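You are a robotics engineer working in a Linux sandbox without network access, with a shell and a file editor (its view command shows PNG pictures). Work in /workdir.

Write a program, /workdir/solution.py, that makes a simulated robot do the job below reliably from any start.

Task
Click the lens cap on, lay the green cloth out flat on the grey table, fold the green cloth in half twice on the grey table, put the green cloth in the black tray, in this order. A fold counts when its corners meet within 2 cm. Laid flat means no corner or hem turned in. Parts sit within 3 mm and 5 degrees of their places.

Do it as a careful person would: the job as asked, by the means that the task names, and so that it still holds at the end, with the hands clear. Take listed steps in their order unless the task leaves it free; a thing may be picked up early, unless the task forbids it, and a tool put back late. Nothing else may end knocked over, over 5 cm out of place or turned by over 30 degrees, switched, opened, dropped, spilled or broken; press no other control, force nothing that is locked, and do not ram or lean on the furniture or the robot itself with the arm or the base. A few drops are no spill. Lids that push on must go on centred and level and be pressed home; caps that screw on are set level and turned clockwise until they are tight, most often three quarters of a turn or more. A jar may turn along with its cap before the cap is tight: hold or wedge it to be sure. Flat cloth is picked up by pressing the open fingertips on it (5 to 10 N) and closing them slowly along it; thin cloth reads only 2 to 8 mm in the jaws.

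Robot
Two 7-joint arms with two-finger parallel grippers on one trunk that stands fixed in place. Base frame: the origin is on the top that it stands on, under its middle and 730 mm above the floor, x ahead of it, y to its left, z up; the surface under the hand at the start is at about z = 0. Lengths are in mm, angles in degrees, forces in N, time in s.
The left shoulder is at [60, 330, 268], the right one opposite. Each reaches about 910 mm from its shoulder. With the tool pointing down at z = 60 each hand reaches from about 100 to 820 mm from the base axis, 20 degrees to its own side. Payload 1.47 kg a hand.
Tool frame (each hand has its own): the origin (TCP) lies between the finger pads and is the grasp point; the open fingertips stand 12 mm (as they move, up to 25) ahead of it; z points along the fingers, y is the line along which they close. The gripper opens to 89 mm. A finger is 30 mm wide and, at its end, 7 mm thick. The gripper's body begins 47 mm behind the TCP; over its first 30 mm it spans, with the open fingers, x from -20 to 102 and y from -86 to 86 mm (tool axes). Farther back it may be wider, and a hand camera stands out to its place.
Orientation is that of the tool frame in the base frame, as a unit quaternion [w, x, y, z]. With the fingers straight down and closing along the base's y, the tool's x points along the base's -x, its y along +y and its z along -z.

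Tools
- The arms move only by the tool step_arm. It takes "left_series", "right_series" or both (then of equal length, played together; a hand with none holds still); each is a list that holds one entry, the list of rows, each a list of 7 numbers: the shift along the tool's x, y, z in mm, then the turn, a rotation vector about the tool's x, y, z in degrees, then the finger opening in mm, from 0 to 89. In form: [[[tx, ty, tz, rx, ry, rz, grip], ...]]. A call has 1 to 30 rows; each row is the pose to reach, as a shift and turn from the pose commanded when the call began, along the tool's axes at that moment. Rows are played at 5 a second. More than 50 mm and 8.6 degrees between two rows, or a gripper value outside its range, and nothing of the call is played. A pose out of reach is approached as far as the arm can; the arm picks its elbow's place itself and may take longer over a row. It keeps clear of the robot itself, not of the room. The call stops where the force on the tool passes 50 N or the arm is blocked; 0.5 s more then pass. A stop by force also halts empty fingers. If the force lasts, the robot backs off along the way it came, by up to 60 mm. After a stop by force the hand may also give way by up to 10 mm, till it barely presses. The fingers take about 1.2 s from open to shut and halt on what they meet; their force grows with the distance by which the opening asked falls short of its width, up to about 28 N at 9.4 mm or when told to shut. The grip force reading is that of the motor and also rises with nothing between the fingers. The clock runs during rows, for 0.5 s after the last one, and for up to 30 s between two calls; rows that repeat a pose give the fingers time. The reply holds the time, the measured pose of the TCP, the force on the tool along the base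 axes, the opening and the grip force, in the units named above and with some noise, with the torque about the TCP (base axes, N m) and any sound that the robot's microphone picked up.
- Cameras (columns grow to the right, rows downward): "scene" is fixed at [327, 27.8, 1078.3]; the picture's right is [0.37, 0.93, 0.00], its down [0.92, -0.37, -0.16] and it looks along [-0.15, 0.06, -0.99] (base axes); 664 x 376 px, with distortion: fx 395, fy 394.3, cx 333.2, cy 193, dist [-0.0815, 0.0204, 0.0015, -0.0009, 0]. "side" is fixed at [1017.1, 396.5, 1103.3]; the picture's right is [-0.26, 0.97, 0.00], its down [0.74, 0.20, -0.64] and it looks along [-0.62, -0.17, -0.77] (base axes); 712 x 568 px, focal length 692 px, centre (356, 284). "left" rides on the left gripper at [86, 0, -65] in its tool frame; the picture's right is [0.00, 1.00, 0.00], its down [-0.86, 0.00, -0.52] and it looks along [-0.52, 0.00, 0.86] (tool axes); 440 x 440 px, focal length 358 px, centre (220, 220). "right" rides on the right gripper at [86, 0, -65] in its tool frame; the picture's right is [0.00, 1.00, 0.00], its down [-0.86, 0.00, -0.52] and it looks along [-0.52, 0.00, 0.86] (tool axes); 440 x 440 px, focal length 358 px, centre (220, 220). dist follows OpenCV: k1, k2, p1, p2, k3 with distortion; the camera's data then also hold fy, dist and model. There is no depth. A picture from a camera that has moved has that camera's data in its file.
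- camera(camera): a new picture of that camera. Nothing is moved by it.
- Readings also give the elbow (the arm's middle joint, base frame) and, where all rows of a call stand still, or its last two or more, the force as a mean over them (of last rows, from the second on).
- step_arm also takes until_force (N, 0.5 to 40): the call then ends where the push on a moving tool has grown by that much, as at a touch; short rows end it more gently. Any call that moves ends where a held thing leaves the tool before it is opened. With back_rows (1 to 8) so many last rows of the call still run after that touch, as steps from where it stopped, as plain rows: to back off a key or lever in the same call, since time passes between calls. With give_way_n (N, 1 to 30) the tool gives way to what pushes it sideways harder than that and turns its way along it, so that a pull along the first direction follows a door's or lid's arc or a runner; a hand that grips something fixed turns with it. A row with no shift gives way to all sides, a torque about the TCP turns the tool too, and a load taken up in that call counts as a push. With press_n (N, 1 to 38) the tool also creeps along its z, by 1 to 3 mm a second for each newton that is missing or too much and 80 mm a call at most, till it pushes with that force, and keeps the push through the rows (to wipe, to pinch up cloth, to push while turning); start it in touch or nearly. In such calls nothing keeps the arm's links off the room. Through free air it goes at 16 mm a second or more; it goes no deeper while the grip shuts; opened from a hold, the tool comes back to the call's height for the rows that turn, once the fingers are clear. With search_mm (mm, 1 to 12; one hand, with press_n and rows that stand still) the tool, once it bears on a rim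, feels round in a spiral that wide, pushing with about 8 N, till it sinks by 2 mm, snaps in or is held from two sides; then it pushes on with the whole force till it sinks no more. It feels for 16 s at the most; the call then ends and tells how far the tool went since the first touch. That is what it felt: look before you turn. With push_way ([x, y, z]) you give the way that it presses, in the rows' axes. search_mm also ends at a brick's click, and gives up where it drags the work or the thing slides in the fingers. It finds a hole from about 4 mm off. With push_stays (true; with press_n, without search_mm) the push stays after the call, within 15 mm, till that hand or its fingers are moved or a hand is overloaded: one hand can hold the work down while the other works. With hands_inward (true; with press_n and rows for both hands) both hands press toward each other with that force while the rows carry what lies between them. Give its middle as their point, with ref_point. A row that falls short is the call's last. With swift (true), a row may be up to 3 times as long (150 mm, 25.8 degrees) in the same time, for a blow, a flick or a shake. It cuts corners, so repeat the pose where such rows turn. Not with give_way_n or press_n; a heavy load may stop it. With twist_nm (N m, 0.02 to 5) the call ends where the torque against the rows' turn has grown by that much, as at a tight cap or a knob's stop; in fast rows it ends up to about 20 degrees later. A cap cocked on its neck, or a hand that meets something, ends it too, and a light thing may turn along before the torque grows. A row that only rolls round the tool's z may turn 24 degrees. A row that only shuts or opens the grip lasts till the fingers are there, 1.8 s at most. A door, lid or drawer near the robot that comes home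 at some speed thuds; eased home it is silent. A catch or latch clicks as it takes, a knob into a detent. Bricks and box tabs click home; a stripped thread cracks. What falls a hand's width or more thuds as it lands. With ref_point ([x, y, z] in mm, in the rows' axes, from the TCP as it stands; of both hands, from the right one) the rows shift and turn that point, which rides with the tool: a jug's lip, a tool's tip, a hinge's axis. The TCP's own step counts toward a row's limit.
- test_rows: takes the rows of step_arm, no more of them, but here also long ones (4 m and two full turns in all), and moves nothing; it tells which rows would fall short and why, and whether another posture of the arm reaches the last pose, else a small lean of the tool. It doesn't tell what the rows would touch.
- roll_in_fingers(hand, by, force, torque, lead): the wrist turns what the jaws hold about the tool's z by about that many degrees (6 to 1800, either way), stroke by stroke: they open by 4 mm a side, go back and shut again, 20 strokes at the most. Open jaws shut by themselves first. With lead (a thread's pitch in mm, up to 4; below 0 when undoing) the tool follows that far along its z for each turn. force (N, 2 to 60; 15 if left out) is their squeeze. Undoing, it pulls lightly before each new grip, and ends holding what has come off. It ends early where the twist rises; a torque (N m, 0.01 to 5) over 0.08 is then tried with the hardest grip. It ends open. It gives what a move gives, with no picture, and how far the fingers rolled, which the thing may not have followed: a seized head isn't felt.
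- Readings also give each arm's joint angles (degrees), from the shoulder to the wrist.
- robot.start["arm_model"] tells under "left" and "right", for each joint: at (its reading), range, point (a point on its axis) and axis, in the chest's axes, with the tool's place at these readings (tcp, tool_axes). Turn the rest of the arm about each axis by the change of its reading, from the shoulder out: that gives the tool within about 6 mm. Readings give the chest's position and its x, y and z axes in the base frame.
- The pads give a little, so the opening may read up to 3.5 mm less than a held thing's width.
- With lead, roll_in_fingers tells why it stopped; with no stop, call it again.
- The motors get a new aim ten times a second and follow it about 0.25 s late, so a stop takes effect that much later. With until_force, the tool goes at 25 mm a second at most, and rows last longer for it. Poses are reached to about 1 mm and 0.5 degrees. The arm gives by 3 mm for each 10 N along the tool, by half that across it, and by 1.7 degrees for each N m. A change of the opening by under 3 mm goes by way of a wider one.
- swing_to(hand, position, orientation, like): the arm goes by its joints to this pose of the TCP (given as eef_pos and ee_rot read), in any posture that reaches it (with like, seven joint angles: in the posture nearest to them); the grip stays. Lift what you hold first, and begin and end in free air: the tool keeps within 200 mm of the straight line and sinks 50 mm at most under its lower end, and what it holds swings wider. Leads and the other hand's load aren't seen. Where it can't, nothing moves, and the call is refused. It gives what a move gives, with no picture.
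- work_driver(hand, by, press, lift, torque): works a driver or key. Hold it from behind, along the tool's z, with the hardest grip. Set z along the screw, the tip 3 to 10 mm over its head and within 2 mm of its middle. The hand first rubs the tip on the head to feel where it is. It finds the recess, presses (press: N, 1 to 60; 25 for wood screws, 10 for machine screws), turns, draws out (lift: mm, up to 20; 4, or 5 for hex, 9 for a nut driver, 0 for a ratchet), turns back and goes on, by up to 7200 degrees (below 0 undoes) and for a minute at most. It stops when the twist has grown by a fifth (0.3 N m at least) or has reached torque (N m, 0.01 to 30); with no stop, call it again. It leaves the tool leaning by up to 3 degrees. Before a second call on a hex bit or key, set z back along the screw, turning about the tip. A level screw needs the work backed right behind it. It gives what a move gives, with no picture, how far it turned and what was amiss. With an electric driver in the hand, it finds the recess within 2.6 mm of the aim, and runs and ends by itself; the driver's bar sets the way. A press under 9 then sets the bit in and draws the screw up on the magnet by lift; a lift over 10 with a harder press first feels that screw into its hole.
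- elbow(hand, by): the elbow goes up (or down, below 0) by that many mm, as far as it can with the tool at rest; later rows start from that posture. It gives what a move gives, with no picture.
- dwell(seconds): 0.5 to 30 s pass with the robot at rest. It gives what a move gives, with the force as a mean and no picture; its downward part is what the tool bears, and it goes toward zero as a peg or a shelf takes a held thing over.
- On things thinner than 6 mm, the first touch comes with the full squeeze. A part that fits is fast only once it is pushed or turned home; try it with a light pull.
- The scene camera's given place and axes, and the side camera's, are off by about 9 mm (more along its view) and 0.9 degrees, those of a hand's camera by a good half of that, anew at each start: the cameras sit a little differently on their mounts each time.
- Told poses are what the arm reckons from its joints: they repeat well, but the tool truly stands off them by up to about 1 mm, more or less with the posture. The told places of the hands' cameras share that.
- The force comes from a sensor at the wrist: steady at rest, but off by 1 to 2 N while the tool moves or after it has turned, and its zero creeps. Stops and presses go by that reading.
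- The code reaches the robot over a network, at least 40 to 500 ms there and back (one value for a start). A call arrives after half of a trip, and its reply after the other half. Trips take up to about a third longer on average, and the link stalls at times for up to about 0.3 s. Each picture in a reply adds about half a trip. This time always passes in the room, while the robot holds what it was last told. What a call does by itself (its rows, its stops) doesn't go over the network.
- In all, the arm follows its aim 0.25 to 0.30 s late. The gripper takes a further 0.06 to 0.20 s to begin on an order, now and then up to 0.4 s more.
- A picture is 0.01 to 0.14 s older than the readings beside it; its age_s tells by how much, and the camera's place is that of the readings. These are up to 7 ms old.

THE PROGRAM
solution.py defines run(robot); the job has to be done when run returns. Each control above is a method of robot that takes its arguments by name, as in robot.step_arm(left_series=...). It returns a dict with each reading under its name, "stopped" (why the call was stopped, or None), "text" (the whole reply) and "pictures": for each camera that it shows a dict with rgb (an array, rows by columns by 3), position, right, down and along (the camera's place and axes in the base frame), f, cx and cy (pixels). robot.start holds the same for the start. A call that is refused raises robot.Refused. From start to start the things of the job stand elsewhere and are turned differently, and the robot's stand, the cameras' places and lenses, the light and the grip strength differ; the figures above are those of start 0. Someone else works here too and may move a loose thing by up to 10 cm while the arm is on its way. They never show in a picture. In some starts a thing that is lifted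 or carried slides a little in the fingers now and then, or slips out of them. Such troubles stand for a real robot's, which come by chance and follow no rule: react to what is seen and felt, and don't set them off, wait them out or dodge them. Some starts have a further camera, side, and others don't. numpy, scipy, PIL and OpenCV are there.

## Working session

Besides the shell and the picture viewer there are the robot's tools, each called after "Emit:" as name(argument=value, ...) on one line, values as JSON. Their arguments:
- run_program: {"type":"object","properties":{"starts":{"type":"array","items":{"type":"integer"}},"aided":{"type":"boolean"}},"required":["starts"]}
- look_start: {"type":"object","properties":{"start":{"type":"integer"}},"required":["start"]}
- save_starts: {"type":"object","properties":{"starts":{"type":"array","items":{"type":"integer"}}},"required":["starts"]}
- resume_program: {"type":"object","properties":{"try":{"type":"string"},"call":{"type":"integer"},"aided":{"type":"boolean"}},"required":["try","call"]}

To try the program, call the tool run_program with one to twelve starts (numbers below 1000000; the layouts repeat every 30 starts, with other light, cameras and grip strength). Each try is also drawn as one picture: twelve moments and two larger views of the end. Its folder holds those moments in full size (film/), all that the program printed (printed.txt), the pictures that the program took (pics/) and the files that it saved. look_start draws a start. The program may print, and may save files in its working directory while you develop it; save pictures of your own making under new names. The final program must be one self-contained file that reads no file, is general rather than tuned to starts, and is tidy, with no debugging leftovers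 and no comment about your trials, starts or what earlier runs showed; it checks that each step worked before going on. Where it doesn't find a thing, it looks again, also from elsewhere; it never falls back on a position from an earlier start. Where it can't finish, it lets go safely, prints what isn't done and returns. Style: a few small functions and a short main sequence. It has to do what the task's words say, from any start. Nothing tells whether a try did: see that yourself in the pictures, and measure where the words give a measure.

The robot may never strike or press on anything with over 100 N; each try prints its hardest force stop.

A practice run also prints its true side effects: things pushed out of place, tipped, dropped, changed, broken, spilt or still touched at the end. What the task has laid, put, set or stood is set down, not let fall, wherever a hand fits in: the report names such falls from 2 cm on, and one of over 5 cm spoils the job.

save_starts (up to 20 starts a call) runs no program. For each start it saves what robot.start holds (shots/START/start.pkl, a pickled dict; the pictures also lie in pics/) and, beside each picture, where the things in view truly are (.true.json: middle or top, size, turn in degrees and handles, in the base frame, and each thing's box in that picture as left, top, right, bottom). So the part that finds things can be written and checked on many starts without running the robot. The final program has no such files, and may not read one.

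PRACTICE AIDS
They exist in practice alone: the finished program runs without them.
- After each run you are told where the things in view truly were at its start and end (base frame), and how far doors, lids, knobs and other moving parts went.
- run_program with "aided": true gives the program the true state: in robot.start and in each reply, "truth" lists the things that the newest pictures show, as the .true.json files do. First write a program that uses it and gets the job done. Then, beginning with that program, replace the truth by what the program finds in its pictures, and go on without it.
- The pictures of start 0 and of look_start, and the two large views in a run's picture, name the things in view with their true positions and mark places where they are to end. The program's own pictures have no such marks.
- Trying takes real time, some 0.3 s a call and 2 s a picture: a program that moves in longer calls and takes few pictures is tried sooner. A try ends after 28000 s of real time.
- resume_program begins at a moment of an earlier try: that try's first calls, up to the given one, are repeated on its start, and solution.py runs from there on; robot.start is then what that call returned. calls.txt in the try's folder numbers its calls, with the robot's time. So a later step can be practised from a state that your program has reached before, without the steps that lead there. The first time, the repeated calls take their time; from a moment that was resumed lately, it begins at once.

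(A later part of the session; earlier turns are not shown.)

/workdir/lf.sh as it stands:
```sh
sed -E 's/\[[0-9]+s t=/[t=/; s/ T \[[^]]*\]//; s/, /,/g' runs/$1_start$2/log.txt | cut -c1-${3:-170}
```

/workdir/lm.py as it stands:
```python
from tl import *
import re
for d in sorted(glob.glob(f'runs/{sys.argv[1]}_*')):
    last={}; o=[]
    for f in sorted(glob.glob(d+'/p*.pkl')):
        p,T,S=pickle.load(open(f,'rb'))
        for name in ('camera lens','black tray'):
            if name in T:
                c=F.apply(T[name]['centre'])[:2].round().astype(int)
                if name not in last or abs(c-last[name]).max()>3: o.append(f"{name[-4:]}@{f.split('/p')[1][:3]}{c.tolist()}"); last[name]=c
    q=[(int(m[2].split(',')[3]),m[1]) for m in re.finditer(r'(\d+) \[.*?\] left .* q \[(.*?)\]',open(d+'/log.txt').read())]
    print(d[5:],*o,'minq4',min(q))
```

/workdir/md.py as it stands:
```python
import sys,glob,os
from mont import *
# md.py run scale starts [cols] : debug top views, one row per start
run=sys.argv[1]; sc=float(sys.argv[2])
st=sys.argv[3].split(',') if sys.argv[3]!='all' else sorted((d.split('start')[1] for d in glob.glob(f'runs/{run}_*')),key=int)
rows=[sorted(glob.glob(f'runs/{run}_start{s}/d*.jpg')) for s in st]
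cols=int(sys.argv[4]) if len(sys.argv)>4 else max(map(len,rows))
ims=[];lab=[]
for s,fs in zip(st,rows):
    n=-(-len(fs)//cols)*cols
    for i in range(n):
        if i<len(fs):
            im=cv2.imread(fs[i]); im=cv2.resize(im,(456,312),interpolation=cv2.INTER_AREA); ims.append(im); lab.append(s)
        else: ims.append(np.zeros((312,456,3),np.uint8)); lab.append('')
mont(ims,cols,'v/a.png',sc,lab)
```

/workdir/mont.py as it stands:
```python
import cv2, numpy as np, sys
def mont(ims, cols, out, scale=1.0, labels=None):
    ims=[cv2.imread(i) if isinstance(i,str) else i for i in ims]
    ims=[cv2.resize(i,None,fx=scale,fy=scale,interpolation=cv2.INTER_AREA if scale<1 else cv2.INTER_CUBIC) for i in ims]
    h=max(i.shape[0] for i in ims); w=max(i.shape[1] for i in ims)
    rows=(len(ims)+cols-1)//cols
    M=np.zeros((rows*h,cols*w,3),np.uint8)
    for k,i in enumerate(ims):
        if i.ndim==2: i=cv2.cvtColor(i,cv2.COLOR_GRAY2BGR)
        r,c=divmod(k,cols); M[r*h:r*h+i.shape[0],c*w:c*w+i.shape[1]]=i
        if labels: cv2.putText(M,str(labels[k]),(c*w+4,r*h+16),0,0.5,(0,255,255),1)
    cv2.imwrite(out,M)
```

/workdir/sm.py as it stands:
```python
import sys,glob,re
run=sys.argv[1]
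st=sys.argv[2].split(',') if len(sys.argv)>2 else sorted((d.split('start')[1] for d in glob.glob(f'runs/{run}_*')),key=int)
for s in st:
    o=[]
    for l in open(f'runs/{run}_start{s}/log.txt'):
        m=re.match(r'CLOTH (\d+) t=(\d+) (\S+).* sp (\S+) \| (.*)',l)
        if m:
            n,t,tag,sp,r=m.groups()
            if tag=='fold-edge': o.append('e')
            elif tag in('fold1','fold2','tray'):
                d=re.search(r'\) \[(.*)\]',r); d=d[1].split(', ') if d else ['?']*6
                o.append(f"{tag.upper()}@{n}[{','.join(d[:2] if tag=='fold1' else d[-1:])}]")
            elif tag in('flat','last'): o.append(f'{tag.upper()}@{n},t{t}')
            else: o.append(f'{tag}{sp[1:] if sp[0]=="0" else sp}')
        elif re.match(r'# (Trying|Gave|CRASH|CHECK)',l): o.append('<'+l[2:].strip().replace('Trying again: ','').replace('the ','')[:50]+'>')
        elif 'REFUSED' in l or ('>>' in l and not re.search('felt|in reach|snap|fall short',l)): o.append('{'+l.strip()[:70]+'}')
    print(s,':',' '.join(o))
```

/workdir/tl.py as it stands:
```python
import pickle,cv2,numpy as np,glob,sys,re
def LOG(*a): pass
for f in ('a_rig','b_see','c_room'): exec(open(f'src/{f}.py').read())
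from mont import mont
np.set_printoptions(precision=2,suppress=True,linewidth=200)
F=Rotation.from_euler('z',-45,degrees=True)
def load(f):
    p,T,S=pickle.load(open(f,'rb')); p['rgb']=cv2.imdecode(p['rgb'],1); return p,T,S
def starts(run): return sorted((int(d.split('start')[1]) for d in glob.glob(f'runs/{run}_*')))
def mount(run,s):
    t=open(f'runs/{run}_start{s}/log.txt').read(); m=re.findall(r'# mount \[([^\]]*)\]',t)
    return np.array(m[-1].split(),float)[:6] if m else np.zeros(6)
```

Emit:
run_program(starts=[48,54,55,56,57,58,59,60,63,72,73,82], aided=true)

```text
start 48: the program ran to its end; ended at 675 s after 303 calls; force stops 0; side effects: cloth tray was pushed out of place; picture: runs/034_start48/film.png
truly, at the start (base frame, mm): camera lens middle [231.0, 349.0, 30.0], turned 117.0 degrees; lens cap middle [164.0, 270.0, 8.0], turned 170.0 degrees; green cloth middle [445.0, 243.0, 23.0], its own corners [[374.0, 218.0, 5.0], [447.0, 258.0, 5.0], [586.0, 273.0, 2.0], [368.0, 298.0, 5.0]], 26% lying open; grey table top [-7.0, 35.0, 0.0], turned 45.0 degrees; cloth tray top [397.0, 215.0, 4.0], turned 56.0 degrees; black tray middle [397.0, 215.0, 15.0], turned 56.0 degrees
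truly, at the end (base frame, mm): camera lens middle [231.0, 349.0, 30.0], turned 116.0 degrees; lens cap middle [231.0, 349.0, 60.0], turned -153.0 degrees; green cloth middle [409.0, 239.0, 7.0], its own corners [[413.0, 195.0, 1.0], [612.0, 211.0, 1.0], [452.0, 394.0, 8.0], [257.0, 244.0, 32.0]], 61% lying open; grey table top [-7.0, 35.0, 0.0], turned 45.0 degrees; cloth tray top [244.0, -89.0, 4.0], turned 47.0 degrees; black tray middle [244.0, -89.0, 15.0], turned 47.0 degrees

start 54: the program ran to its end; ended at 544 s after 261 calls; force stops 0; side effects: none; picture: runs/034_start54/film.png
truly, at the start (base frame, mm): camera lens middle [191.0, 210.0, 30.0], turned -158.0 degrees; lens cap middle [259.0, 287.0, 8.0], turned -47.0 degrees; green cloth middle [445.0, 235.0, 26.0], its own corners [[373.0, 209.0, 5.0], [441.0, 260.0, 5.0], [582.0, 275.0, 1.0], [383.0, 246.0, 8.0]], 20% lying open; grey table top [-7.0, 35.0, 0.0], turned 45.0 degrees; cloth tray top [438.0, 167.0, 4.0], turned 44.0 degrees; black tray middle [438.0, 167.0, 15.0], turned 44.0 degrees
truly, at the end (base frame, mm): camera lens middle [191.0, 210.0, 30.0], turned -158.0 degrees; lens cap middle [191.0, 210.0, 60.0], turned -108.0 degrees; green cloth middle [444.0, 178.0, 9.0], its own corners [[459.0, 81.0, 8.0], [457.0, 83.0, 5.0], [456.0, 79.0, 17.0], [456.0, 77.0, 14.0]], 26% lying open; grey table top [-7.0, 35.0, 0.0], turned 45.0 degrees; cloth tray top [437.0, 169.0, 4.0], turned 44.0 degrees

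start 55: the program ran to its end; ended at 507 s after 294 calls; force stops 0; side effects: none; picture: runs/034_start55/film.png
truly, at the start (base frame, mm): camera lens middle [147.0, 192.0, 30.0], turned -52.0 degrees; lens cap middle [243.0, 460.0, 8.0], turned 150.0 degrees; green cloth middle [447.0, 243.0, 23.0], its own corners [[376.0, 218.0, 5.0], [460.0, 253.0, 5.0], [592.0, 284.0, 32.0], [372.0, 281.0, 5.0]], 26% lying open; grey table top [-7.0, 35.0, 0.0], turned 45.0 degrees; cloth tray top [410.0, 279.0, 4.0], turned 49.0 degrees; black tray middle [410.0, 279.0, 15.0], turned 49.0 degrees
truly, at the end (base frame, mm): camera lens middle [148.0, 192.0, 30.0], turned -52.0 degrees; lens cap middle [148.0, 192.0, 60.0], turned 57.0 degrees; green cloth middle [437.0, 310.0, 10.0], its own corners [[427.0, 211.0, 5.0], [432.0, 212.0, 5.0], [433.0, 207.0, 10.0], [430.0, 206.0, 8.0]], 25% lying open; grey table top [-7.0, 35.0, 0.0], turned 45.0 degrees; cloth tray top [409.0, 281.0, 4.0], turned 50.0 degrees

start 56: the program ran to its end; ended at 544 s after 305 calls; force stops 0; side effects: none; picture: runs/034_start56/film.png
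truly, at the start (base frame, mm): camera lens middle [177.0, 300.0, 30.0], turned 140.0 degrees; lens cap middle [280.0, 427.0, 8.0], turned 42.0 degrees; green cloth middle [445.0, 240.0, 24.0], its own corners [[374.0, 210.0, 5.0], [454.0, 249.0, 5.0], [589.0, 261.0, 25.0], [371.0, 279.0, 5.0]], 26% lying open; grey table top [-7.0, 35.0, 0.0], turned 45.0 degrees; cloth tray top [448.0, 193.0, 4.0], turned 44.0 degrees; black tray middle [448.0, 193.0, 15.0], turned 44.0 degrees
truly, at the end (base frame, mm): camera lens middle [175.0, 300.0, 30.0], turned 141.0 degrees; lens cap middle [175.0, 300.0, 60.0], turned -15.0 degrees; green cloth middle [463.0, 221.0, 10.0], its own corners [[458.0, 115.0, 12.0], [456.0, 117.0, 15.0], [461.0, 120.0, 19.0], [459.0, 117.0, 10.0]], 26% lying open; grey table top [-7.0, 35.0, 0.0], turned 45.0 degrees; cloth tray top [444.0, 196.0, 4.0], turned 45.0 degrees

start 57: the program ran to its end; ended at 556 s after 303 calls; force stops 0; side effects: none; picture: runs/034_start57/film.png
truly, at the start (base frame, mm): camera lens middle [186.0, 375.0, 30.0], turned -44.0 degrees; lens cap middle [250.0, 484.0, 8.0], turned -128.0 degrees; green cloth middle [448.0, 235.0, 26.0], its own corners [[377.0, 219.0, 5.0], [451.0, 251.0, 5.0], [583.0, 247.0, 24.0], [389.0, 301.0, 5.0]], 22% lying open; grey table top [-7.0, 35.0, 0.0], turned 45.0 degrees; cloth tray top [426.0, 196.0, 4.0], turned 55.0 degrees; black tray middle [426.0, 196.0, 15.0], turned 55.0 degrees
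truly, at the end (base frame, mm): camera lens middle [185.0, 374.0, 30.0], turned -44.0 degrees; lens cap middle [185.0, 374.0, 60.0], turned -129.0 degrees; green cloth middle [441.0, 231.0, 11.0], its own corners [[466.0, 136.0, 22.0], [454.0, 149.0, 7.0], [449.0, 135.0, 12.0], [442.0, 147.0, 14.0]], 26% lying open; grey table top [-7.0, 35.0, 0.0], turned 45.0 degrees; cloth tray top [423.0, 197.0, 4.0], turned 55.0 degrees

start 58: the program ran to its end; ended at 223 s after 139 calls; force stops 0; side effects: none; picture: runs/034_start58/film.png
truly, at the start (base frame, mm): camera lens middle [233.0, 464.0, 30.0], turned 154.0 degrees; lens cap middle [121.0, 129.0, 8.0], turned 68.0 degrees; green cloth middle [450.0, 235.0, 26.0], its own corners [[374.0, 216.0, 5.0], [446.0, 257.0, 5.0], [588.0, 270.0, 1.0], [388.0, 270.0, 6.0]], 21% lying open; grey table top [-7.0, 35.0, 0.0], turned 45.0 degrees; cloth tray top [411.0, 211.0, 4.0], turned 39.0 degrees; black tray middle [411.0, 211.0, 15.0], turned 39.0 degrees
truly, at the end (base frame, mm): camera lens middle [121.0, 128.0, 30.0], turned 44.0 degrees; lens cap middle [121.0, 129.0, 61.0], turned 70.0 degrees; green cloth middle [459.0, 218.0, 26.0], its own corners [[386.0, 191.0, 5.0], [453.0, 239.0, 5.0], [593.0, 266.0, 1.0], [394.0, 249.0, 5.0]], 21% lying open; grey table top [-7.0, 35.0, 0.0], turned 45.0 degrees; cloth tray top [424.0, 189.0, 4.0], turned 45.0 degrees

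start 59: the program ran to its end; ended at 501 s after 272 calls; force stops 0; side effects: none; picture: runs/034_start59/film.png
truly, at the start (base frame, mm): camera lens middle [180.0, 253.0, 30.0], turned -90.0 degrees; lens cap middle [314.0, 382.0, 8.0], turned 72.0 degrees; green cloth middle [447.0, 239.0, 24.0], its own corners [[377.0, 219.0, 5.0], [452.0, 251.0, 5.0], [584.0, 245.0, 31.0], [379.0, 303.0, 5.0]], 25% lying open; grey table top [-7.0, 35.0, 0.0], turned 45.0 degrees; cloth tray top [437.0, 202.0, 4.0], turned 43.0 degrees; black tray middle [437.0, 202.0, 15.0], turned 43.0 degrees
truly, at the end (base frame, mm): camera lens middle [180.0, 252.0, 30.0], turned -90.0 degrees; lens cap middle [180.0, 252.0, 60.0], turned 27.0 degrees; green cloth middle [458.0, 223.0, 10.0], its own corners [[458.0, 122.0, 15.0], [451.0, 125.0, 5.0], [451.0, 124.0, 7.0], [450.0, 120.0, 12.0]], 25% lying open; grey table top [-7.0, 35.0, 0.0], turned 45.0 degrees; cloth tray top [435.0, 199.0, 4.0], turned 42.0 degrees

start 60: the program ran to its end; ended at 482 s after 226 calls; force stops 0; side effects: none; picture: runs/034_start60/film.png
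truly, at the start (base frame, mm): camera lens middle [180.0, 265.0, 30.0], turned -104.0 degrees; lens cap middle [254.0, 322.0, 8.0], turned -72.0 degrees; green cloth middle [444.0, 239.0, 26.0], its own corners [[374.0, 211.0, 5.0], [444.0, 259.0, 5.0], [586.0, 252.0, 34.0], [368.0, 276.0, 5.0]], 26% lying open; grey table top [-7.0, 35.0, 0.0], turned 45.0 degrees; cloth tray top [439.0, 202.0, 4.0], turned 44.0 degrees; black tray middle [439.0, 202.0, 15.0], turned 44.0 degrees
truly, at the end (base frame, mm): camera lens middle [180.0, 265.0, 30.0], turned -104.0 degrees; lens cap middle [180.0, 265.0, 60.0], turned -113.0 degrees; green cloth middle [456.0, 230.0, 10.0], its own corners [[449.0, 128.0, 5.0], [446.0, 130.0, 7.0], [453.0, 126.0, 11.0], [463.0, 129.0, 12.0]], 26% lying open; grey table top [-7.0, 35.0, 0.0], turned 45.0 degrees; cloth tray top [435.0, 205.0, 4.0], turned 44.0 degrees

start 63: the program ran to its end; ended at 515 s after 293 calls; force stops 0; side effects: none; picture: runs/034_start63/film.png
truly, at the start (base frame, mm): camera lens middle [186.0, 83.0, 30.0], turned -47.0 degrees; lens cap middle [314.0, 503.0, 8.0], turned -145.0 degrees; green cloth middle [449.0, 235.0, 25.0], its own corners [[372.0, 208.0, 5.0], [446.0, 255.0, 5.0], [590.0, 257.0, 29.0], [398.0, 262.0, 5.0]], 22% lying open; grey table top [-7.0, 35.0, 0.0], turned 45.0 degrees; cloth tray top [438.0, 199.0, 4.0], turned 44.0 degrees; black tray middle [438.0, 199.0, 15.0], turned 44.0 degrees
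truly, at the end (base frame, mm): camera lens middle [185.0, 85.0, 30.0], turned -47.0 degrees; lens cap middle [185.0, 85.0, 60.0], turned 110.0 degrees; green cloth middle [459.0, 222.0, 11.0], its own corners [[452.0, 117.0, 19.0], [452.0, 123.0, 13.0], [454.0, 122.0, 12.0], [465.0, 128.0, 19.0]], 25% lying open; grey table top [-7.0, 35.0, 0.0], turned 45.0 degrees; cloth tray top [436.0, 201.0, 4.0], turned 44.0 degrees

start 72: the program ran to its end; ended at 490 s after 280 calls; force stops 0; side effects: none; picture: runs/034_start72/film.png
truly, at the start (base frame, mm): camera lens middle [194.0, 183.0, 30.0], turned -93.0 degrees; lens cap middle [292.0, 359.0, 8.0], turned -45.0 degrees; green cloth middle [446.0, 242.0, 24.0], its own corners [[375.0, 216.0, 5.0], [446.0, 256.0, 5.0], [587.0, 258.0, 5.0], [378.0, 275.0, 5.0]], 26% lying open; grey table top [-7.0, 35.0, 0.0], turned 45.0 degrees; cloth tray top [463.0, 224.0, 4.0], turned 51.0 degrees; black tray middle [463.0, 224.0, 15.0], turned 51.0 degrees
truly, at the end (base frame, mm): camera lens middle [194.0, 182.0, 30.0], turned -93.0 degrees; lens cap middle [194.0, 182.0, 60.0], turned -97.0 degrees; green cloth middle [480.0, 253.0, 10.0], its own corners [[483.0, 146.0, 10.0], [492.0, 151.0, 12.0], [484.0, 150.0, 5.0], [493.0, 153.0, 15.0]], 26% lying open; grey table top [-7.0, 35.0, 0.0], turned 45.0 degrees; cloth tray top [460.0, 223.0, 4.0], turned 51.0 degrees

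start 73: the program ran to its end; ended at 247 s after 143 calls; force stops 0; side effects: lens cloth on the floor; cloth tray was pushed out of place; picture: runs/034_start73/film.png
truly, at the start (base frame, mm): camera lens middle [189.0, 241.0, 30.0], turned -47.0 degrees; lens cap middle [149.0, 495.0, 8.0], turned -62.0 degrees; green cloth middle [458.0, 230.0, 24.0], its own corners [[376.0, 219.0, 5.0], [451.0, 260.0, 5.0], [592.0, 284.0, 1.0], [503.0, 155.0, 5.0]], 24% lying open; grey table top [-7.0, 35.0, 0.0], turned 45.0 degrees; cloth tray top [393.0, 165.0, 4.0], turned 52.0 degrees; black tray middle [393.0, 165.0, 15.0], turned 52.0 degrees
truly, at the end (base frame, mm): camera lens middle [189.0, 241.0, 30.0], turned -47.0 degrees; lens cap middle [189.0, 241.0, 60.0], turned -159.0 degrees; green cloth middle [631.0, 156.0, -722.0], its own corners [[450.0, 46.0, -729.0], [609.0, 144.0, -728.0], [787.0, 264.0, -723.0], [662.0, 166.0, -727.0]], 57% lying open; grey table top [-7.0, 35.0, 0.0], turned 45.0 degrees; cloth tray top [250.0, -80.0, 4.0], turned 45.0 degrees; black tray middle [250.0, -80.0, 15.0], turned 45.0 degrees

start 82: the program ran to its end; ended at 565 s after 286 calls; force stops 0; side effects: none; picture: runs/034_start82/film.png
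truly, at the start (base frame, mm): camera lens middle [215.0, 178.0, 30.0], turned 135.0 degrees; lens cap middle [258.0, 295.0, 8.0], turned 179.0 degrees; green cloth middle [442.0, 238.0, 25.0], its own corners [[377.0, 219.0, 5.0], [453.0, 250.0, 5.0], [590.0, 275.0, 10.0], [368.0, 253.0, 5.0]], 26% lying open; grey table top [-7.0, 35.0, 0.0], turned 45.0 degrees; cloth tray top [454.0, 224.0, 4.0], turned 45.0 degrees; black tray middle [454.0, 224.0, 15.0], turned 45.0 degrees
truly, at the end (base frame, mm): camera lens middle [214.0, 179.0, 30.0], turned 135.0 degrees; lens cap middle [214.0, 179.0, 60.0], turned 114.0 degrees; green cloth middle [485.0, 244.0, 12.0], its own corners [[479.0, 148.0, 10.0], [475.0, 146.0, 8.0], [474.0, 146.0, 5.0], [491.0, 145.0, 5.0]], 23% lying open; grey table top [-7.0, 35.0, 0.0], turned 45.0 degrees; cloth tray top [452.0, 226.0, 4.0], turned 45.0 degrees
```

```bash
cd /workdir; python3 sm.py 034; python3 fc.py 034; python3 ft.py 034; python3 lm.py 034; grep -c "NOT ARR" runs/034_*/log.txt
```

```text
48 : corner.28 tips.36 <cloth is not in fingers> tips.28 tips.32 corner.32 tips.32 tips.72 tips.64 tips.38 corner.62 tips.26 tips.45 tips.77 tips.70 tips.69 tips.68 LAST@303,t675 <Gave up, as cloth won't lie flat. Not done: spread>
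54 : corner.21 tips.35 tips.61 hem.86 FLAT@127,t269 e FOLD1@153[5,7] e FOLD2@179[11] {186  >> stopped in row 3 (left hand): the held thing left the tool; th} e {194  >> stopped in row 3 (left hand): the held thing left the tool; th} e e e {219  >> left hand out of reach, approached as far as the arm can: row } <hem is not flat in fingers> {220  >> left hand out of reach, approached as far as the arm can: row } {221  >> left hand out of reach, approached as far as the arm can: row } {222  >> left hand out of reach, approached as far as the arm can: row } e {231  >> stopped in row 3 (left hand): the held thing left the tool; th} e TRAY@252[13]
55 : corner.28 tips.37 <cloth is not in fingers> tips.36 <cloth is not in fingers> tips.36 <cloth is not in fingers> corner.36 tips.30 hem.68 FLAT@167,t292 e FOLD1@193[3,6] e FOLD2@219[12] {226  >> stopped in row 3 (left hand): the held thing left the tool; th} e {234  >> stopped in row 3 (left hand): the held thing left the tool; th} e e {252  >> left hand out of reach, approached as far as the arm can: row } <hem is not flat in fingers> {253  >> left hand out of reach, approached as far as the arm can: row } {254  >> left hand out of reach, approached as far as the arm can: row } {255  >> left hand out of reach, approached as far as the arm can: row } e {264  >> stopped in row 3 (left hand): the held thing left the tool; th} e TRAY@285[9]
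56 : <cap is not in fingers> corner.26 tips.26 <cloth is not in fingers> tips.27 <cloth is not in fingers> tips.28 corner.34 tips.38 tips.49 hem.74 FLAT@201,t362 e FOLD1@227[8,9] e FOLD2@253[17] {260  >> stopped in row 4 (left hand): the held thing left the tool; th} e {268  >> stopped in row 3 (left hand): the held thing left the tool; th} e e TRAY@296[9]
57 : <cap is not in fingers> corner.23 tips.25 <cloth is not in fingers> tips.26 <cloth is not in fingers> tips.27 tips.57 hem.77 hem.88 {188  >> stopped in row 3 (left hand): the held thing left the tool; th} iron1.00 FLAT@206,t381 e FOLD1@232[10,10] e FOLD2@258[18] {265  >> stopped in row 3 (left hand): the held thing left the tool; th} e {273  >> stopped in row 3 (left hand): the held thing left the tool; th} e TRAY@294[27] <CHECK FAILS cloth doesn't lie neatly in tray>
58 : <cap didn't click> <lens is nowhere to be seen> <lens is nowhere to be seen> <lens is nowhere to be seen> <lens is nowhere to be seen> <lens is nowhere to be seen> <lens is nowhere to be seen> <Gave up, as lens is nowhere to be seen. Not done: >
59 : corner.25 tips.27 corner.29 tips.39 <cloth is not in fingers> tips.39 tips.55 hem.84 FLAT@169,t318 e FOLD1@195[4,6] e FOLD2@221[14] e {235  >> stopped in row 3 (left hand): the held thing left the tool; th} e e TRAY@263[13]
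60 : corner.28 tips.35 tips.52 hem.83 FLAT@129,t275 e FOLD1@155[4,6] e FOLD2@181[12] {188  >> stopped in row 4 (left hand): the held thing left the tool; th} e {196  >> stopped in row 3 (left hand): the held thing left the tool; th} e TRAY@217[17] <CHECK FAILS cloth doesn't lie neatly in tray>
63 : <fingers met something> corner.21 tips.30 corner.30 tips.64 hem.80 FLAT@167,t300 e FOLD1@193[2,4] e FOLD2@219[12] {226  >> stopped in row 3 (left hand): the held thing left the tool; th} e {234  >> stopped in row 3 (left hand): the held thing left the tool; th} e e {252  >> left hand out of reach, approached as far as the arm can: row } <hem is not flat in fingers> {253  >> left hand out of reach, approached as far as the arm can: row } {254  >> left hand out of reach, approached as far as the arm can: row } {255  >> left hand out of reach, approached as far as the arm can: row } e e TRAY@284[17]
72 : corner.28 tips.39 tips.40 <cloth is not in fingers> tips.40 tips.50 hem.87 FLAT@157,t278 e e FOLD1@192[5,22] e e FOLD2@227[13] {234  >> stopped in row 3 (left hand): the held thing left the tool; th} e {242  >> stopped in row 3 (left hand): the held thing left the tool; th} e e TRAY@271[14]
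73 : tips.26 tips.39 tips.76 tips.73 tips.71 {126  >> right hand out of reach, approached as far as the arm can: row} <Gave up, as cloth is nowhere to be seen. Not done:>
82 : corner.27 tips.30 <cloth is not in fingers> tips.32 tips.37 <cloth is not in fingers> corner.37 tips.40 tips.76 slide.98 FLAT@167,t338 e FOLD1@193[9,11] e FOLD2@219[7] {226  >> stopped in row 3 (left hand): the held thing left the tool; th} e {234  >> stopped in row 3 (left hand): the held thing left the tool; th} e e {252  >> left hand out of reach, approached as far as the arm can: row } <hem is not flat in fingers> {253  >> left hand out of reach, approached as far as the arm can: row } {254  >> left hand out of reach, approached as far as the arm can: row } {255  >> left hand out of reach, approached as far as the arm can: row } e TRAY@277[18] <CHECK FAILS cloth doesn't lie neatly in tray>
fold1 (outward u, outward v, z): a-A | b-B | zA zB
034_start54      7    2    0 |    2   -1    4 |    1    2
034_start55     -3    1    1 |    0   -4    4 |    1    1
034_start56      6    1    5 |   -2    1    9 |   12    2
034_start57     -8   -5    3 |    4   -2    9 |    1    8
034_start59      0   -4    2 |   -6   -2    1 |    1    5
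034_start60     -3   -1    5 |    0   -3    2 |    1    2
034_start63     -3    1    2 |    1   -1    1 |    1    1
034_start72    -10   -8   18 |   -2    4    2 |    8    1
034_start82     -1    7    9 |   -1   -7    5 |    1    4
median          -3    1    3 |    0   -2    4 |    1    2
sd               5    4    5 |    3    3    3 |    4    2
pre2 (outward u, outward v, z): a-A | b-B | zA zB
034_start54      6    2    0 |    1   -2    2 |    1   -1
034_start55     -4    0    1 |   -1   -2    8 |    1   -4
034_start56      6    0    4 |   -1    2    7 |   12   -4
034_start57     -6   -4    3 |    6   -0    5 |    1   -4
034_start59     -0   -5    2 |   -6   -1    2 |    1    2
034_start60     -4    0    5 |   -1   -2    7 |    1   -6
034_start63     -3    0    2 |    1    1    1 |    1   -8
034_start72    -10   -7   18 |   -3    4    1 |    8   -2
034_start82     -1    6    8 |    1   -5   14 |    1  -11
median          -3    0    3 |   -1   -1    5 |    1   -4
sd               5    4    5 |    3    2    4 |    4    4
fold2 (outward u, outward v, z): a-A | b-A | B-A | zA max
034_start54      5    3    1 |    7    1    5 |    8   -2    7 |    1   11
034_start55     -4    3    1 |    5    1    4 |    6    0    6 |    1   12
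034_start56      3    4    3 |   -3    4    5 |    0   -3   17 |    3   17
034_start57     -9   -2    1 |   -5   12   12 |   -8    7   14 |    1   18
034_start59      1   -1    1 |    1    2    7 |    8   -1   11 |    1   14
034_start60     -4    1    1 |    3   -1    5 |    6   -5    5 |    1   12
034_start63     -2    1    1 |    3    4    9 |    3   -3   11 |    1   12
034_start72      6   -6    6 |   -1    5    5 |    3   -4    9 |    1   13
034_start82      0    4    2 |   -1    3    4 |    1    2    7 |    1    7
median           0    1    1 |    1    3    5 |    3   -2    9 |    1   12
sd               5    3    2 |    4    3    3 |    5    3    4 |    1    3
pre3 (outward u, outward v, z): a-A | b-A | B-A | zA max
034_start54     10    3    3 |   14    0    8 |   16   -2    9 |   -8   18
034_start55     -4    1    1 |    5    2    2 |    8    1    4 |    0   12
034_start56      2    3    2 |    0    4    6 |    3   -2    9 |    1   10
034_start57     -8   -5    3 |   -2   11    8 |  -13    7   12 |    0   19
034_start59      1    0    1 |    3    4    9 |   11   -4   12 |   -1   17
034_start60     -3    3    3 |    4    0    6 |    9  -10    6 |   -2   18
034_start63     -1    1    5 |    5    3   10 |    7  -17   10 |   -5   21
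034_start72      8   -8    5 |    2    3    5 |    6   -9    8 |    0   13
034_start82      2    6    5 |    2    5    7 |    5    3    8 |  -14   10
median           1    1    3 |    3    3    7 |    7   -2    9 |   -1   17
sd               5    4    2 |    4    3    2 |    8    7    2 |    5    4
tray (outward u, outward v, z): a-A | b-A | B-A | zA max
034_start54      2   -1    3 |    3    4    9 |    2    3   13 |    5   13
034_start55     -4    3    0 |    2    6    3 |    4    4    5 |    5    9
034_start56      1    2    2 |   -1    2    5 |    0   -3    9 |   10    9
034_start57    -16   -4  -15 |  -12   11   -9 |  -26    4   -8 |   22   27
034_start59      0    0    2 |    2    3    7 |    6   -5   10 |    5   13
034_start60     -2    1    2 |    5   -1    6 |   10  -10    7 |    5   17
034_start63     -3    2    2 |    1    5    8 |    2  -12   10 |   13   17
034_start72      6   -6    7 |    1    4    5 |    5   -9   10 |    5   14
034_start82    -13   12    0 |  -13   11    3 |  -11    6    5 |    5   18
median          -2    1    2 |    1    4    5 |    2   -3    9 |    5   14
sd               7    5    6 |    6    4    5 |   10    7    6 |    6    5
fold 1   over droop | far dy: clamped down end | err x y z
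034_start54    2.0  2.0    23   -3 |   -8    0    0 |    1    2    4 ||   25    3 |   -6   -6   -2 |    2    7    0 ||
034_start55    2.3  2.0    21   -3 |   -7    1    1 |    4    0    4 ||   19    9 |   -4    0    0 |    1   -3    1 ||
034_start56    2.0  2.0    23  -11 |   -2    0    0 |   -1   -2    9 ||   25    1 |   -7   -6    1 |    1    6    5 ||
034_start57    1.9  1.9    19   -9 |   -6   -2   -2 |    2    4    9 ||   24   11 |   -4   -2    1 |   -5   -8    3 ||
034_start59    2.1  2.1    19   -1 |   -4   -2   -2 |    2   -6    1 ||   17    6 |   -3   -3   -3 |   -4    0    2 ||
034_start60    1.9  1.9    22   -2 |   -5   -3   -3 |    3    0    2 ||   22   -3 |   -4    4    3 |   -1   -3    5 ||
034_start63    1.9  1.9    21    0 |   -7   -3   -3 |    1    1    1 ||   23   -3 |   -3    0    0 |    1   -3    2 ||
034_start72    2.3  2.1    21   -5 |   -4   -3   -3 |   -4   -2    2 ||   20  -22 |  -12   -4   -2 |   -8  -10   18 ||
034_start82    1.9  1.9    17   -8 |   -5    0    0 |    7   -1    5 ||   24   -9 |   -3   -2   -2 |    7   -1    9 ||
mean                       20   -5 |   -5   -1   -1 |    2   -0    4 ||   22   -1 |   -5   -2   -0 |   -1   -2    5 ||
sd                          2    4 |    2    1    1 |    3    3    3 ||    3   10 |    3    3    2 |    4    5    5 ||
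fold 2   over droop | far dy: clamped down end | err x y z
034_start54    2.4  2.8    25   -1 |   -3    4    4 |   -5   -2    6 ||
034_start55    2.3  2.9    21   -4 |   -4    2    2 |   -8   -1    4 ||
034_start56    2.8  2.8    25   -4 |   -3    2    2 |    3   -2   10 ||
034_start57    2.9  3.1    24   -4 |   -5   -2   13 |    2   10   12 ||
034_start59    2.9  2.9    23    2 |   -4   -1    1 |   -4    1    8 ||
034_start60    2.4  2.9    25   -6 |   -4    2   22 |   -6   -4    4 ||
034_start63    2.5  2.8    20   -8 |   -2    6    6 |   -4    0   10 ||
034_start72    2.3  2.9    20   -2 |   -6    5   10 |    2    4    4 ||
034_start82    3.2  3.5    21  -11 |   -4    0    1 |    0    0    4 ||
mean                       23   -4 |   -4    2    7 |   -2    1    7 ||
sd                          2    4 |    1    2    6 |    4    4    3 ||
034_start48 lens@003[410, 83] tray@003[433, -129] tray@061[120, -232] tray@123[110, -235] minq4 (62, '130')
034_start54 lens@003[284, 13] tray@003[428, -192] tray@056[122, -233] tray@261[429, -190] minq4 (18, '219')
034_start55 lens@003[240, 32] tray@003[487, -93] tray@058[121, -228] tray@294[488, -91] minq4 (17, '254')
034_start56 lens@003[337, 87] tray@003[453, -180] tray@075[123, -236] tray@305[453, -175] minq4 (52, '240')
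034_start57 lens@003[397, 134] tray@003[440, -163] tray@073[120, -233] tray@303[438, -160] minq4 (53, '245')
034_start58 lens@003[493, 163] tray@003[440, -141] lens@057[176, 5] tray@057[433, -166] minq4 (77, '6')
034_start59 lens@003[306, 52] tray@003[452, -166] tray@056[122, -233] tray@272[448, -167] minq4 (47, '208')
034_start60 lens@003[315, 60] tray@003[453, -168] tray@058[122, -234] tray@226[453, -163] minq4 (44, '168')
034_start63 lens@003[190, -73] tray@003[450, -169] tray@082[122, -232] tray@293[450, -166] minq4 (22, '252')
034_start72 lens@003[267, -8] tray@003[486, -169] tray@058[121, -233] tray@116[112, -235] tray@280[483, -168] minq4 (51, '140')
034_start73 lens@003[304, 37] tray@003[395, -161] tray@056[120, -233] minq4 (72, '6')
034_start82 lens@003[278, -26] tray@003[479, -163] tray@054[120, -233] tray@286[479, -160] minq4 (19, '253')
runs/034_start48/log.txt:0
runs/034_start54/log.txt:0
runs/034_start55/log.txt:0
runs/034_start56/log.txt:0
runs/034_start57/log.txt:0
runs/034_start58/log.txt:0
runs/034_start59/log.txt:0
runs/034_start60/log.txt:0
runs/034_start63/log.txt:0
runs/034_start72/log.txt:0
runs/034_start73/log.txt:1
runs/034_start82/log.txt:0
```

```bash
cd /workdir && bash lf.sh 034 58 250 | grep -v "^# arrived" | sed -n '38,150p' | sed -E 's/ q \[.*\] E \[[^]]*\]//' | cut -c1-220
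```

```text
31 cam left
# centre [-0.5  0.4 -7.2] True [10.9 -0.1 26.6] 1
32 [t=56.2] left [494.3,162.1,92.9] F [-0.1,-0.4,-0.3] gap 54.7 28.3 
33 cam left
# centre [-0.6  0.4 -2.9] True [10.7  0.1 26.3] 1
34 [t=58.1] left [493.5,162.6,91.8] F [-0.2,-0.1,-0.1] gap 54.7 27.9 
35 cam left
# centre [-0.1 -0.2 -1.5] True [10.8 -0.4 26.5] 1
36 [t=60.6] left [493.1,162.5,84.6] F [1.6,-0.0,1.9] gap 54.7 27.9 {'press_n': 6}
37 [t=62.5] left [494.5,162.4,81.0] F [2.0,-0.1,5.6] gap 54.7 28.2 {'press_n': 10}
38 [t=64.6] left [493.3,162.7,79.3] F [0.0,0.0,-0.1] gap 74.2 0.0 
38  >> heard: snap
39 [t=65.7] left [493.2,162.7,109.8] F [-0.2,0.1,0.1] gap 74.2 0.1 
40 [t=68.0] left [493.2,162.4,110.0] F [0.0,0.0,-0.1] gap 0.0 22.5 
41 [t=69.9] left [493.4,162.2,99.6] F [-0.1,0.1,0.0] gap 0.0 23.0 {'press_n': 6}
42 [t=71.8] left [494.1,162.4,97.8] F [-5.7,0.6,21.7] gap 0.0 22.0 {'press_n': 22}
43 [t=73.7] left [494.6,162.3,97.7] F [-9.8,1.8,34.4] gap 0.0 22.6 {'press_n': 36}
44 [t=74.8] left [492.4,163.1,115.6] F [-0.1,-0.1,-0.3] gap 0.0 22.5 
45 [t=75.9] left [492.9,162.8,128.0] F [0.1,0.1,0.0] gap 0.0 22.4 
46 [t=78.1] left [542.8,155.1,161.2] F [0.1,0.2,0.0] gap 0.0 22.9 
47 cam left
# capped 2.5 {'name': 'lens cap','centre': [233.0,463.0,61.0],'size': [55.0,55.0,16.0],'yaw': 180.0,'tilt': 0,'foot_top_z': [53.0,69.0]} {'name': 'camera lens','centre': [233.0,463.0,30.0],'size': [56.0,56.0,60.0],'yaw':
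48 [t=80.7] left [494.1,163.1,106.0] F [0.0,0.0,-0.1] gap 74.5 0.1 
49 [t=82.7] left [493.9,162.0,81.3] F [-0.1,0.1,0.0] gap 74.5 0.0 {'until_force': 4}
50 [t=84.3] left [494.0,162.1,81.7] F [-0.1,0.8,0.8] gap 54.7 27.9 
51 [t=85.5] left [494.3,162.1,102.4] F [-0.1,-0.1,-3.1] gap 54.7 27.9 
52 [t=89.9] left [175.0,3.5,102.2] F [0.1,-0.2,-3.3] gap 54.7 27.9 
53 [t=92.0] left [175.3,3.9,81.1] F [-0.1,-0.1,-3.2] gap 54.7 27.9 {'until_force': 5}
53  >> stopped in row 1 (left hand): felt
54 [t=94.1] left [175.0,3.5,81.2] F [-0.1,0.1,-0.1] gap 74.2 0.0 
55 [t=95.3] left [174.9,3.3,102.2] F [0.2,0.1,-0.3] gap 74.2 0.0 
# Trying again: the cap didn't click
56 [t=98.3] left [514.6,23.0,513.6] F [0.1,-0.1,-0.1] gap 74.2 0.1 {'hand': 'left'}
57 cam left
# lens [222.   2.   0.] 0.12 0.04
58 [t=101.9] left [301.4,-99.1,513.2] F [0.1,-0.0,0.1] gap 74.2 0.0 {'hand': 'left'}
59 cam left
# lens [ 56. 145.   0.] 0.09 0.07
60 [t=105.2] left [583.7,137.5,513.7] F [0.1,-0.2,0.1] gap 74.2 0.0 {'hand': 'left'}
61 cam left
# lens [357. 396.   0.] 0.1 0.07
62 [t=108.2] left [462.4,-209.7,513.6] F [-0.1,-0.1,-0.1] gap 74.2 0.1 {'hand': 'left'}
63 cam left
# lens [208. -24.   0.] 0.28 0.06
64 [t=111.1] left [119.7,-78.6,514.1] F [0.1,0.2,0.1] gap 74.2 0.0 {'hand': 'left'}
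65 cam left
# lens [ 270. -213.    0.] 0.09 0.08
66 [t=114.8] left [420.3,-15.1,513.9] F [-0.1,-0.1,0.0] gap 74.2 0.1 {'hand': 'left'}
67 cam left
# lens [215. -13.   0.] 0.1 0.08
# Trying again: the lens is nowhere to be seen
68 [t=116.8] left [515.2,22.9,513.8] F [-0.1,-0.3,-0.1] gap 74.2 0.0 {'hand': 'left'}
69 cam left
# lens [229.  13.   0.] 0.09 0.05
70 [t=119.6] left [300.8,-100.0,513.9] F [-0.0,-0.1,-0.1] gap 74.2 0.1 {'hand': 'left'}
71 cam left
# lens [491. 182.   0.] 0.07 0.07
72 [t=122.8] left [582.7,137.2,513.9] F [-0.1,0.5,0.2] gap 74.2 0.1 {'hand': 'left'}
73 cam left
# lens [567. -28.   0.] 0.09 0.07
74 [t=125.6] left [461.1,-210.4,514.1] F [-0.2,0.2,0.0] gap 74.2 0.0 {'hand': 'left'}
75 cam left
# lens [209. -24.   0.] 0.25 0.07
76 [t=128.5] left [119.6,-78.3,514.4] F [-0.2,-0.1,-0.3] gap 74.2 0.0 {'hand': 'left'}
77 cam left
# lens [ 273. -159.    0.] 0.08 0.08
78 [t=131.4] left [420.2,-15.1,514.1] F [-0.4,0.1,0.1] gap 74.2 0.0 {'hand': 'left'}
79 cam left
# lens [214. -16.   0.] 0.11 0.08
# Trying again: the lens is nowhere to be seen
80 [t=133.5] left [514.9,23.3,514.2] F [-0.1,0.3,-0.4] gap 74.2 0.0 {'hand': 'left'}
81 cam left
# lens [223.   4.   0.] 0.13 0.05
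82 [t=136.4] left [300.4,-100.0,514.0] F [-0.2,0.1,-0.2] gap 74.2 0.0 {'hand': 'left'}
83 cam left
# lens [494. 183.   0.] 0.12 0.08
84 [t=139.6] left [582.7,136.5,513.7] F [0.0,0.1,-0.3] gap 74.2 0.2 {'hand': 'left'}
85 cam left
# lens [562. -28.   0.] 0.08 0.07
86 [t=142.6] left [462.0,-209.8,513.7] F [-0.1,0.0,0.0] gap 74.2 0.1 {'hand': 'left'}
87 cam left
# lens [209. -24.   0.] 0.27 0.07
88 [t=145.6] left [119.4,-78.8,513.4] F [-0.1,0.1,-0.1] gap 74.2 0.0 {'hand': 'left'}
89 cam left
# lens [440.  44.   0.] 0.08 0.08
90 [t=148.6] left [420.1,-14.8,514.4] F [-0.1,0.0,0.1] gap 74.2 0.1 {'hand': 'left'}
91 cam left
# lens [216. -14.   0.] 0.1 0.07
# Trying again: the lens is nowhere to be seen
92 [t=150.7] left [515.1,23.7,513.8] F [0.3,0.1,-0.2] gap 74.2 0.1 {'hand': 'left'}
93 cam left
# lens [226.  -4.   0.] 0.12 0.04
94 [t=153.6] left [300.2,-99.8,514.0] F [-0.1,-0.1,0.2] gap 74.2 0.1 {'hand': 'left'}
95 cam left
# lens [494. 182.   0.] 0.09 0.08
96 [t=156.7] left [582.2,136.8,513.8] F [0.0,0.3,0.0] gap 74.2 0.0 {'hand': 'left'}
97 cam left
# lens [555. -28.   0.] 0.09 0.08
98 [t=160.3] left [463.4,-208.5,514.0] F [0.2,0.2,-0.2] gap 74.2 0.1 {'hand': 'left'}
99 cam left
# lens [208. -23.   0.] 0.24 0.07
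100 [t=163.9] left [120.3,-79.6,513.8] F [0.2,-0.1,0.0] gap 74.2 0.1 {'hand': 'left'}
101 cam left
# lens [ 267. -182.    0.] 0.08 0.08
102 [t=166.8] left [420.4,-15.8,514.2] F [0.0,0.1,-0.2] gap 74.2 0.1 {'hand': 'left'}
103 cam left
# lens [215. -16.   0.] 0.12 0.07
# Trying again: the lens is nowhere to be seen
104 [t=169.0] left [515.8,23.5,513.1] F [0.5,0.5,-0.2] gap 74.2 0.1 {'hand': 'left'}
105 cam left
# lens [227.  -8.   0.] 0.1 0.06
106 [t=172.4] left [301.1,-99.4,514.1] F [0.1,0.2,0.2] gap 74.2 0.0 {'hand': 'left'}
107 cam left
```

```bash
cd /workdir && bash lf.sh 034 73 250 | grep -v "^# arrived" | sed -n '/^CLOTH 1[01]/,$p' | head -70 | cut -c1-220; python3 md.py 034 0.36 73,48 7
```

```text
CLOTH 102 t=174 tips 1.83 266 sp 0.73 | ([[398,-40,3],[407,-280,1],[672,-244,5],[613,-54,18]],0.73,31.0) 
103 [t=178.9] left [633.4,-246.1,133.7] F [-0.1,0.1,0.2] gap 32.3 0.2 q [21,25,-18,102,9,55,-39] E [359,44,514] 
103 [t=178.9] right [433.6,-270.3,134.5] F [0.3,0.1,-0.1] gap 32.1 0.0 q [29,37,23,83,-16,63,93] E [22,-317,472] 
104 [t=181.1] left [633.9,-245.9,36.3] F [-0.2,-0.1,0.3] gap 32.3 0.2 q [21,34,-17,105,14,43,-42] E [374,10,483] 
104 [t=181.1] right [434.0,-269.4,36.0] F [0.2,-0.1,-0.2] gap 32.1 0.1 q [30,45,20,87,-18,51,94] E [47,-322,441] 
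105 [t=182.7] left [635.8,-247.0,27.1] F [-0.1,0.0,5.7] gap 32.8 0.9 q [21,35,-17,105,14,41,-42] E [376,6,479] {'press_n': 7}
105 [t=182.7] right [436.1,-269.1,26.1] F [-1.3,0.2,7.1] gap 32.3 1.4 q [30,46,20,87,-18,50,94] E [51,-321,435] {'press_n': 7}
106 [t=184.4] left [623.7,-249.1,27.5] F [1.4,-0.4,6.8] gap 2.4 11.5 q [22,34,-17,107,14,40,-40] E [370,8,483] {'press_n': 7}
106 [t=184.4] right [449.1,-268.2,26.0] F [-1.6,0.0,7.4] gap 3.2 5.0 q [31,49,19,82,-18,52,94] E [59,-318,424] {'press_n': 7}
107 [t=185.4] left [622.3,-248.1,27.8] F [0.5,-0.6,4.6] gap 2.4 11.2 q [22,34,-17,107,14,40,-40] E [370,8,483] {'press_n': 3}
107 [t=185.4] right [448.5,-268.2,26.1] F [0.5,-0.1,3.2] gap 2.8 4.1 q [31,49,19,82,-18,52,94] E [59,-319,424] {'press_n': 3}
108 [t=186.4] left [621.1,-247.1,54.5] F [-0.3,0.1,0.1] gap 2.4 11.0 q [22,31,-17,107,13,44,-40] E [364,19,495] 
108 [t=186.4] right [447.2,-268.0,53.6] F [0.3,-0.0,-0.4] gap 2.8 4.1 q [31,46,20,82,-17,55,93] E [51,-317,436] 
109 [t=189.5] left [582.5,-198.0,375.7] F [-0.4,0.2,0.3] gap 2.4 10.7 q [23,5,-18,87,2,88,-39] E [318,127,556] 
109 [t=189.5] right [406.8,-195.4,374.5] F [0.4,0.6,-0.1] gap 2.8 4.2 q [42,34,20,47,-12,100,103] E [14,-267,484] 
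110 [t=190.7] left [589.3,-199.0,374.3] F [-1.5,-0.5,-0.3] gap 2.4 10.9 q [23,6,-18,86,2,89,-40] E [321,123,554] {'until_force': 2}
110 [t=190.7] right [400.0,-196.1,375.5] F [1.7,-0.3,-0.1] gap 2.8 4.4 q [41,31,21,52,-11,99,103] E [3,-269,494] {'until_force': 2}
110  >> stopped in row 1 (right hand): felt
# span 175 189 gaps 2.4 2.8
111 [t=196.6] left [616.8,-33.2,35.5] F [-0.7,-0.8,0.6] gap 2.4 10.8 q [13,11,-24,142,8,28,-62] E [348,116,547] 
111 [t=196.6] right [428.6,-33.7,32.4] F [1.0,-0.1,0.3] gap 2.8 4.7 q [55,53,18,72,-17,57,120] E [67,-216,403] 
112 [t=198.0] left [629.5,-33.4,35.3] F [0.4,0.1,-0.2] gap 32.3 0.0 q [12,12,-23,140,10,29,-64] E [354,110,544] 
112 [t=198.0] right [414.8,-34.4,32.5] F [-0.0,-0.1,0.2] gap 32.3 0.2 q [54,50,18,77,-17,55,121] E [62,-218,416] 
113 [t=199.2] left [629.5,-33.0,149.3] F [0.1,-0.0,-0.5] gap 32.3 0.0 q [13,-4,-25,135,-3,48,-55] E [308,181,564] 
113 [t=199.2] right [415.3,-34.0,149.4] F [0.1,0.1,-0.4] gap 32.3 0.0 q [53,43,22,72,-16,69,120] E [39,-225,451] 
114 [t=202.3] right [42.5,-509.2,300.8] F [0.2,-0.6,-0.3] gap 32.3 0.0 q [0,-29,0,132,0,77,0] E [-260,-208,550] {'hand': 'right'}
115 [t=204.0] left [328.9,-115.6,571.0] F [0.4,-0.1,0.0] gap 32.3 0.1 q [34,-30,-1,92,3,100,-11] E [258,293,547] {'hand': 'left'}
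116 [t=205.6] left [329.4,-116.0,571.1] F [-0.0,-0.1,0.1] gap 88.8 0.1 q [34,-30,-1,92,3,100,-11] E [257,291,548] 
117 cam left
# tray [ 121.4 -231.5    0. ] 0.52
CLOTH 117 t=206 tips 2.14 248 sp 0.71 | ([[411,-285,1],[411,-45,3],[684,-65,-29],[666,-255,-63]],0.73,16.0) 
118 [t=210.3] left [632.2,-263.9,134.5] F [0.2,-0.5,-0.3] gap 32.3 0.1 q [23,27,-19,98,10,57,-41] E [358,32,506] 
118 [t=210.3] right [439.1,-278.6,133.9] F [0.0,0.0,0.0] gap 32.3 0.1 q [29,38,22,82,-15,63,95] E [25,-318,468] 
119 [t=212.5] left [635.5,-264.0,35.8] F [0.1,-0.6,0.3] gap 32.3 0.1 q [21,36,-16,101,14,44,-43] E [376,1,474] 
119 [t=212.5] right [438.3,-277.4,36.4] F [-0.1,0.1,0.0] gap 32.3 0.1 q [30,46,19,86,-18,52,96] E [50,-321,438] 
120 [t=214.0] left [636.3,-265.0,25.9] F [-0.2,0.9,7.4] gap 32.3 0.4 q [20,38,-16,101,14,43,-43] E [380,-2,470] {'press_n': 7}
120 [t=214.0] right [440.0,-276.8,26.2] F [-1.1,0.3,5.8] gap 32.3 0.6 q [31,47,19,85,-18,51,96] E [54,-321,432] {'press_n': 7}
121 [t=215.8] left [624.4,-266.2,25.9] F [1.3,0.1,5.8] gap 2.4 27.8 q [22,36,-16,103,14,42,-42] E [373,0,474] {'press_n': 7}
121 [t=215.8] right [452.8,-276.3,26.1] F [-1.6,-0.1,7.6] gap 2.4 27.8 q [31,49,19,81,-18,52,96] E [59,-320,422] {'press_n': 7}
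122 [t=216.8] left [623.3,-265.7,25.8] F [0.8,-0.4,3.4] gap 2.4 27.8 q [22,36,-16,103,14,42,-42] E [373,0,475] {'press_n': 3}
122 [t=216.8] right [452.8,-276.4,26.2] F [0.4,-0.1,3.5] gap 2.4 27.5 q [31,49,19,81,-18,52,96] E [59,-320,423] {'press_n': 3}
123 [t=218.7] left [621.8,-264.7,53.7] F [-0.0,-0.1,-0.4] gap 2.4 27.9 q [22,33,-16,103,12,45,-41] E [367,11,486] 
123 [t=218.7] right [451.7,-275.3,51.7] F [-0.1,-0.1,0.0] gap 2.4 28.0 q [31,47,19,81,-17,55,96] E [53,-317,433] 
124 [t=222.5] left [580.5,-197.2,373.4] F [0.1,-0.4,-0.4] gap 2.4 27.7 q [23,4,-17,88,1,88,-39] E [317,130,556] 
124 [t=222.5] right [411.0,-197.6,374.9] F [-0.1,0.1,-0.1] gap 2.4 27.9 q [43,36,20,43,-12,102,102] E [22,-264,475] 
125 [t=223.6] left [582.1,-198.3,373.1] F [-1.8,0.1,-0.3] gap 2.4 28.3 q [23,5,-17,88,2,88,-40] E [318,129,556] {'until_force': 2}
125 [t=223.6] right [407.4,-198.5,375.4] F [1.5,0.1,-0.2] gap 2.4 28.2 q [42,34,20,46,-11,101,102] E [16,-267,482] {'until_force': 2}
125  >> stopped in row 1 (left hand): felt
# span 169 175 gaps 2.4 2.4
126 [t=225.0] left [603.0,-315.5,389.4] F [-2.3,0.4,-0.1] gap 2.4 27.6 q [21,13,-15,80,16,72,-42] E [335,92,542] 
126 [t=225.0] right [428.2,-305.0,386.4] F [1.3,0.2,-0.4] gap 2.4 27.8 q [49,48,8,21,-27,112,89] E [61,-252,424] 
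126  >> right hand out of reach,approached as far as the arm can: row 4 (row 4: the arm is stretched; short by 10.0 mm and 2.0 degrees)
# NOT ARRIVED
127 [t=226.5] left [616.2,-314.9,389.2] F [-0.1,0.1,-0.3] gap 32.1 0.0 q [19,15,-16,78,17,73,-43] E [341,86,538] 
127 [t=226.5] right [414.8,-304.9,387.4] F [-0.8,0.4,-0.3] gap 32.1 0.1 q [46,35,10,43,-25,104,93] E [21,-264,477] 
128 [t=229.1] right [42.1,-508.9,299.6] F [0.2,-0.4,-0.3] gap 32.1 0.1 q [0,-29,0,133,0,77,0] E [-260,-206,549] {'hand': 'right'}
129 [t=230.8] left [329.5,-115.1,570.4] F [-0.5,0.5,0.2] gap 32.1 0.0 q [33,-31,-1,92,4,100,-12] E [254,293,547] {'hand': 'left'}
130 [t=232.5] left [329.9,-115.6,570.0] F [-0.1,0.0,0.0] gap 88.3 0.0 q [33,-30,-1,92,4,100,-12] E [255,291,547] 
131 cam left
# tray [ 121.4 -231.5    0. ] 0.53
132 [t=234.7] left [515.1,23.5,513.4] F [-0.1,0.4,0.0] gap 88.3 0.2 q [-10,-34,0,102,0,101,0] E [178,259,541] {'hand': 'left'}
133 cam left
134 [t=236.5] left [300.5,-100.3,513.7] F [-0.1,0.4,0.0] gap 88.3 0.1 q [40,-33,0,101,0,101,0] E [265,307,542] {'hand': 'left'}
135 cam left
136 [t=238.9] left [583.2,136.5,513.6] F [0.1,-0.4,0.1] gap 88.3 0.0 q [-35,-30,0,100,0,100,0] E [175,209,547] {'hand': 'left'}
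137 cam left
138 [t=241.7] left [463.5,-208.4,514.6] F [-0.1,0.1,-0.2] gap 88.3 0.1 q [20,-7,0,80,0,96,0] E [282,176,565] {'hand': 'left'}
139 cam left
140 [t=244.4] left [120.7,-79.3,513.6] F [-0.1,0.0,-0.1] gap 88.3 0.0 q [72,-31,2,100,1,100,-1] E [321,284,547] {'hand': 'left'}
141 cam left
```

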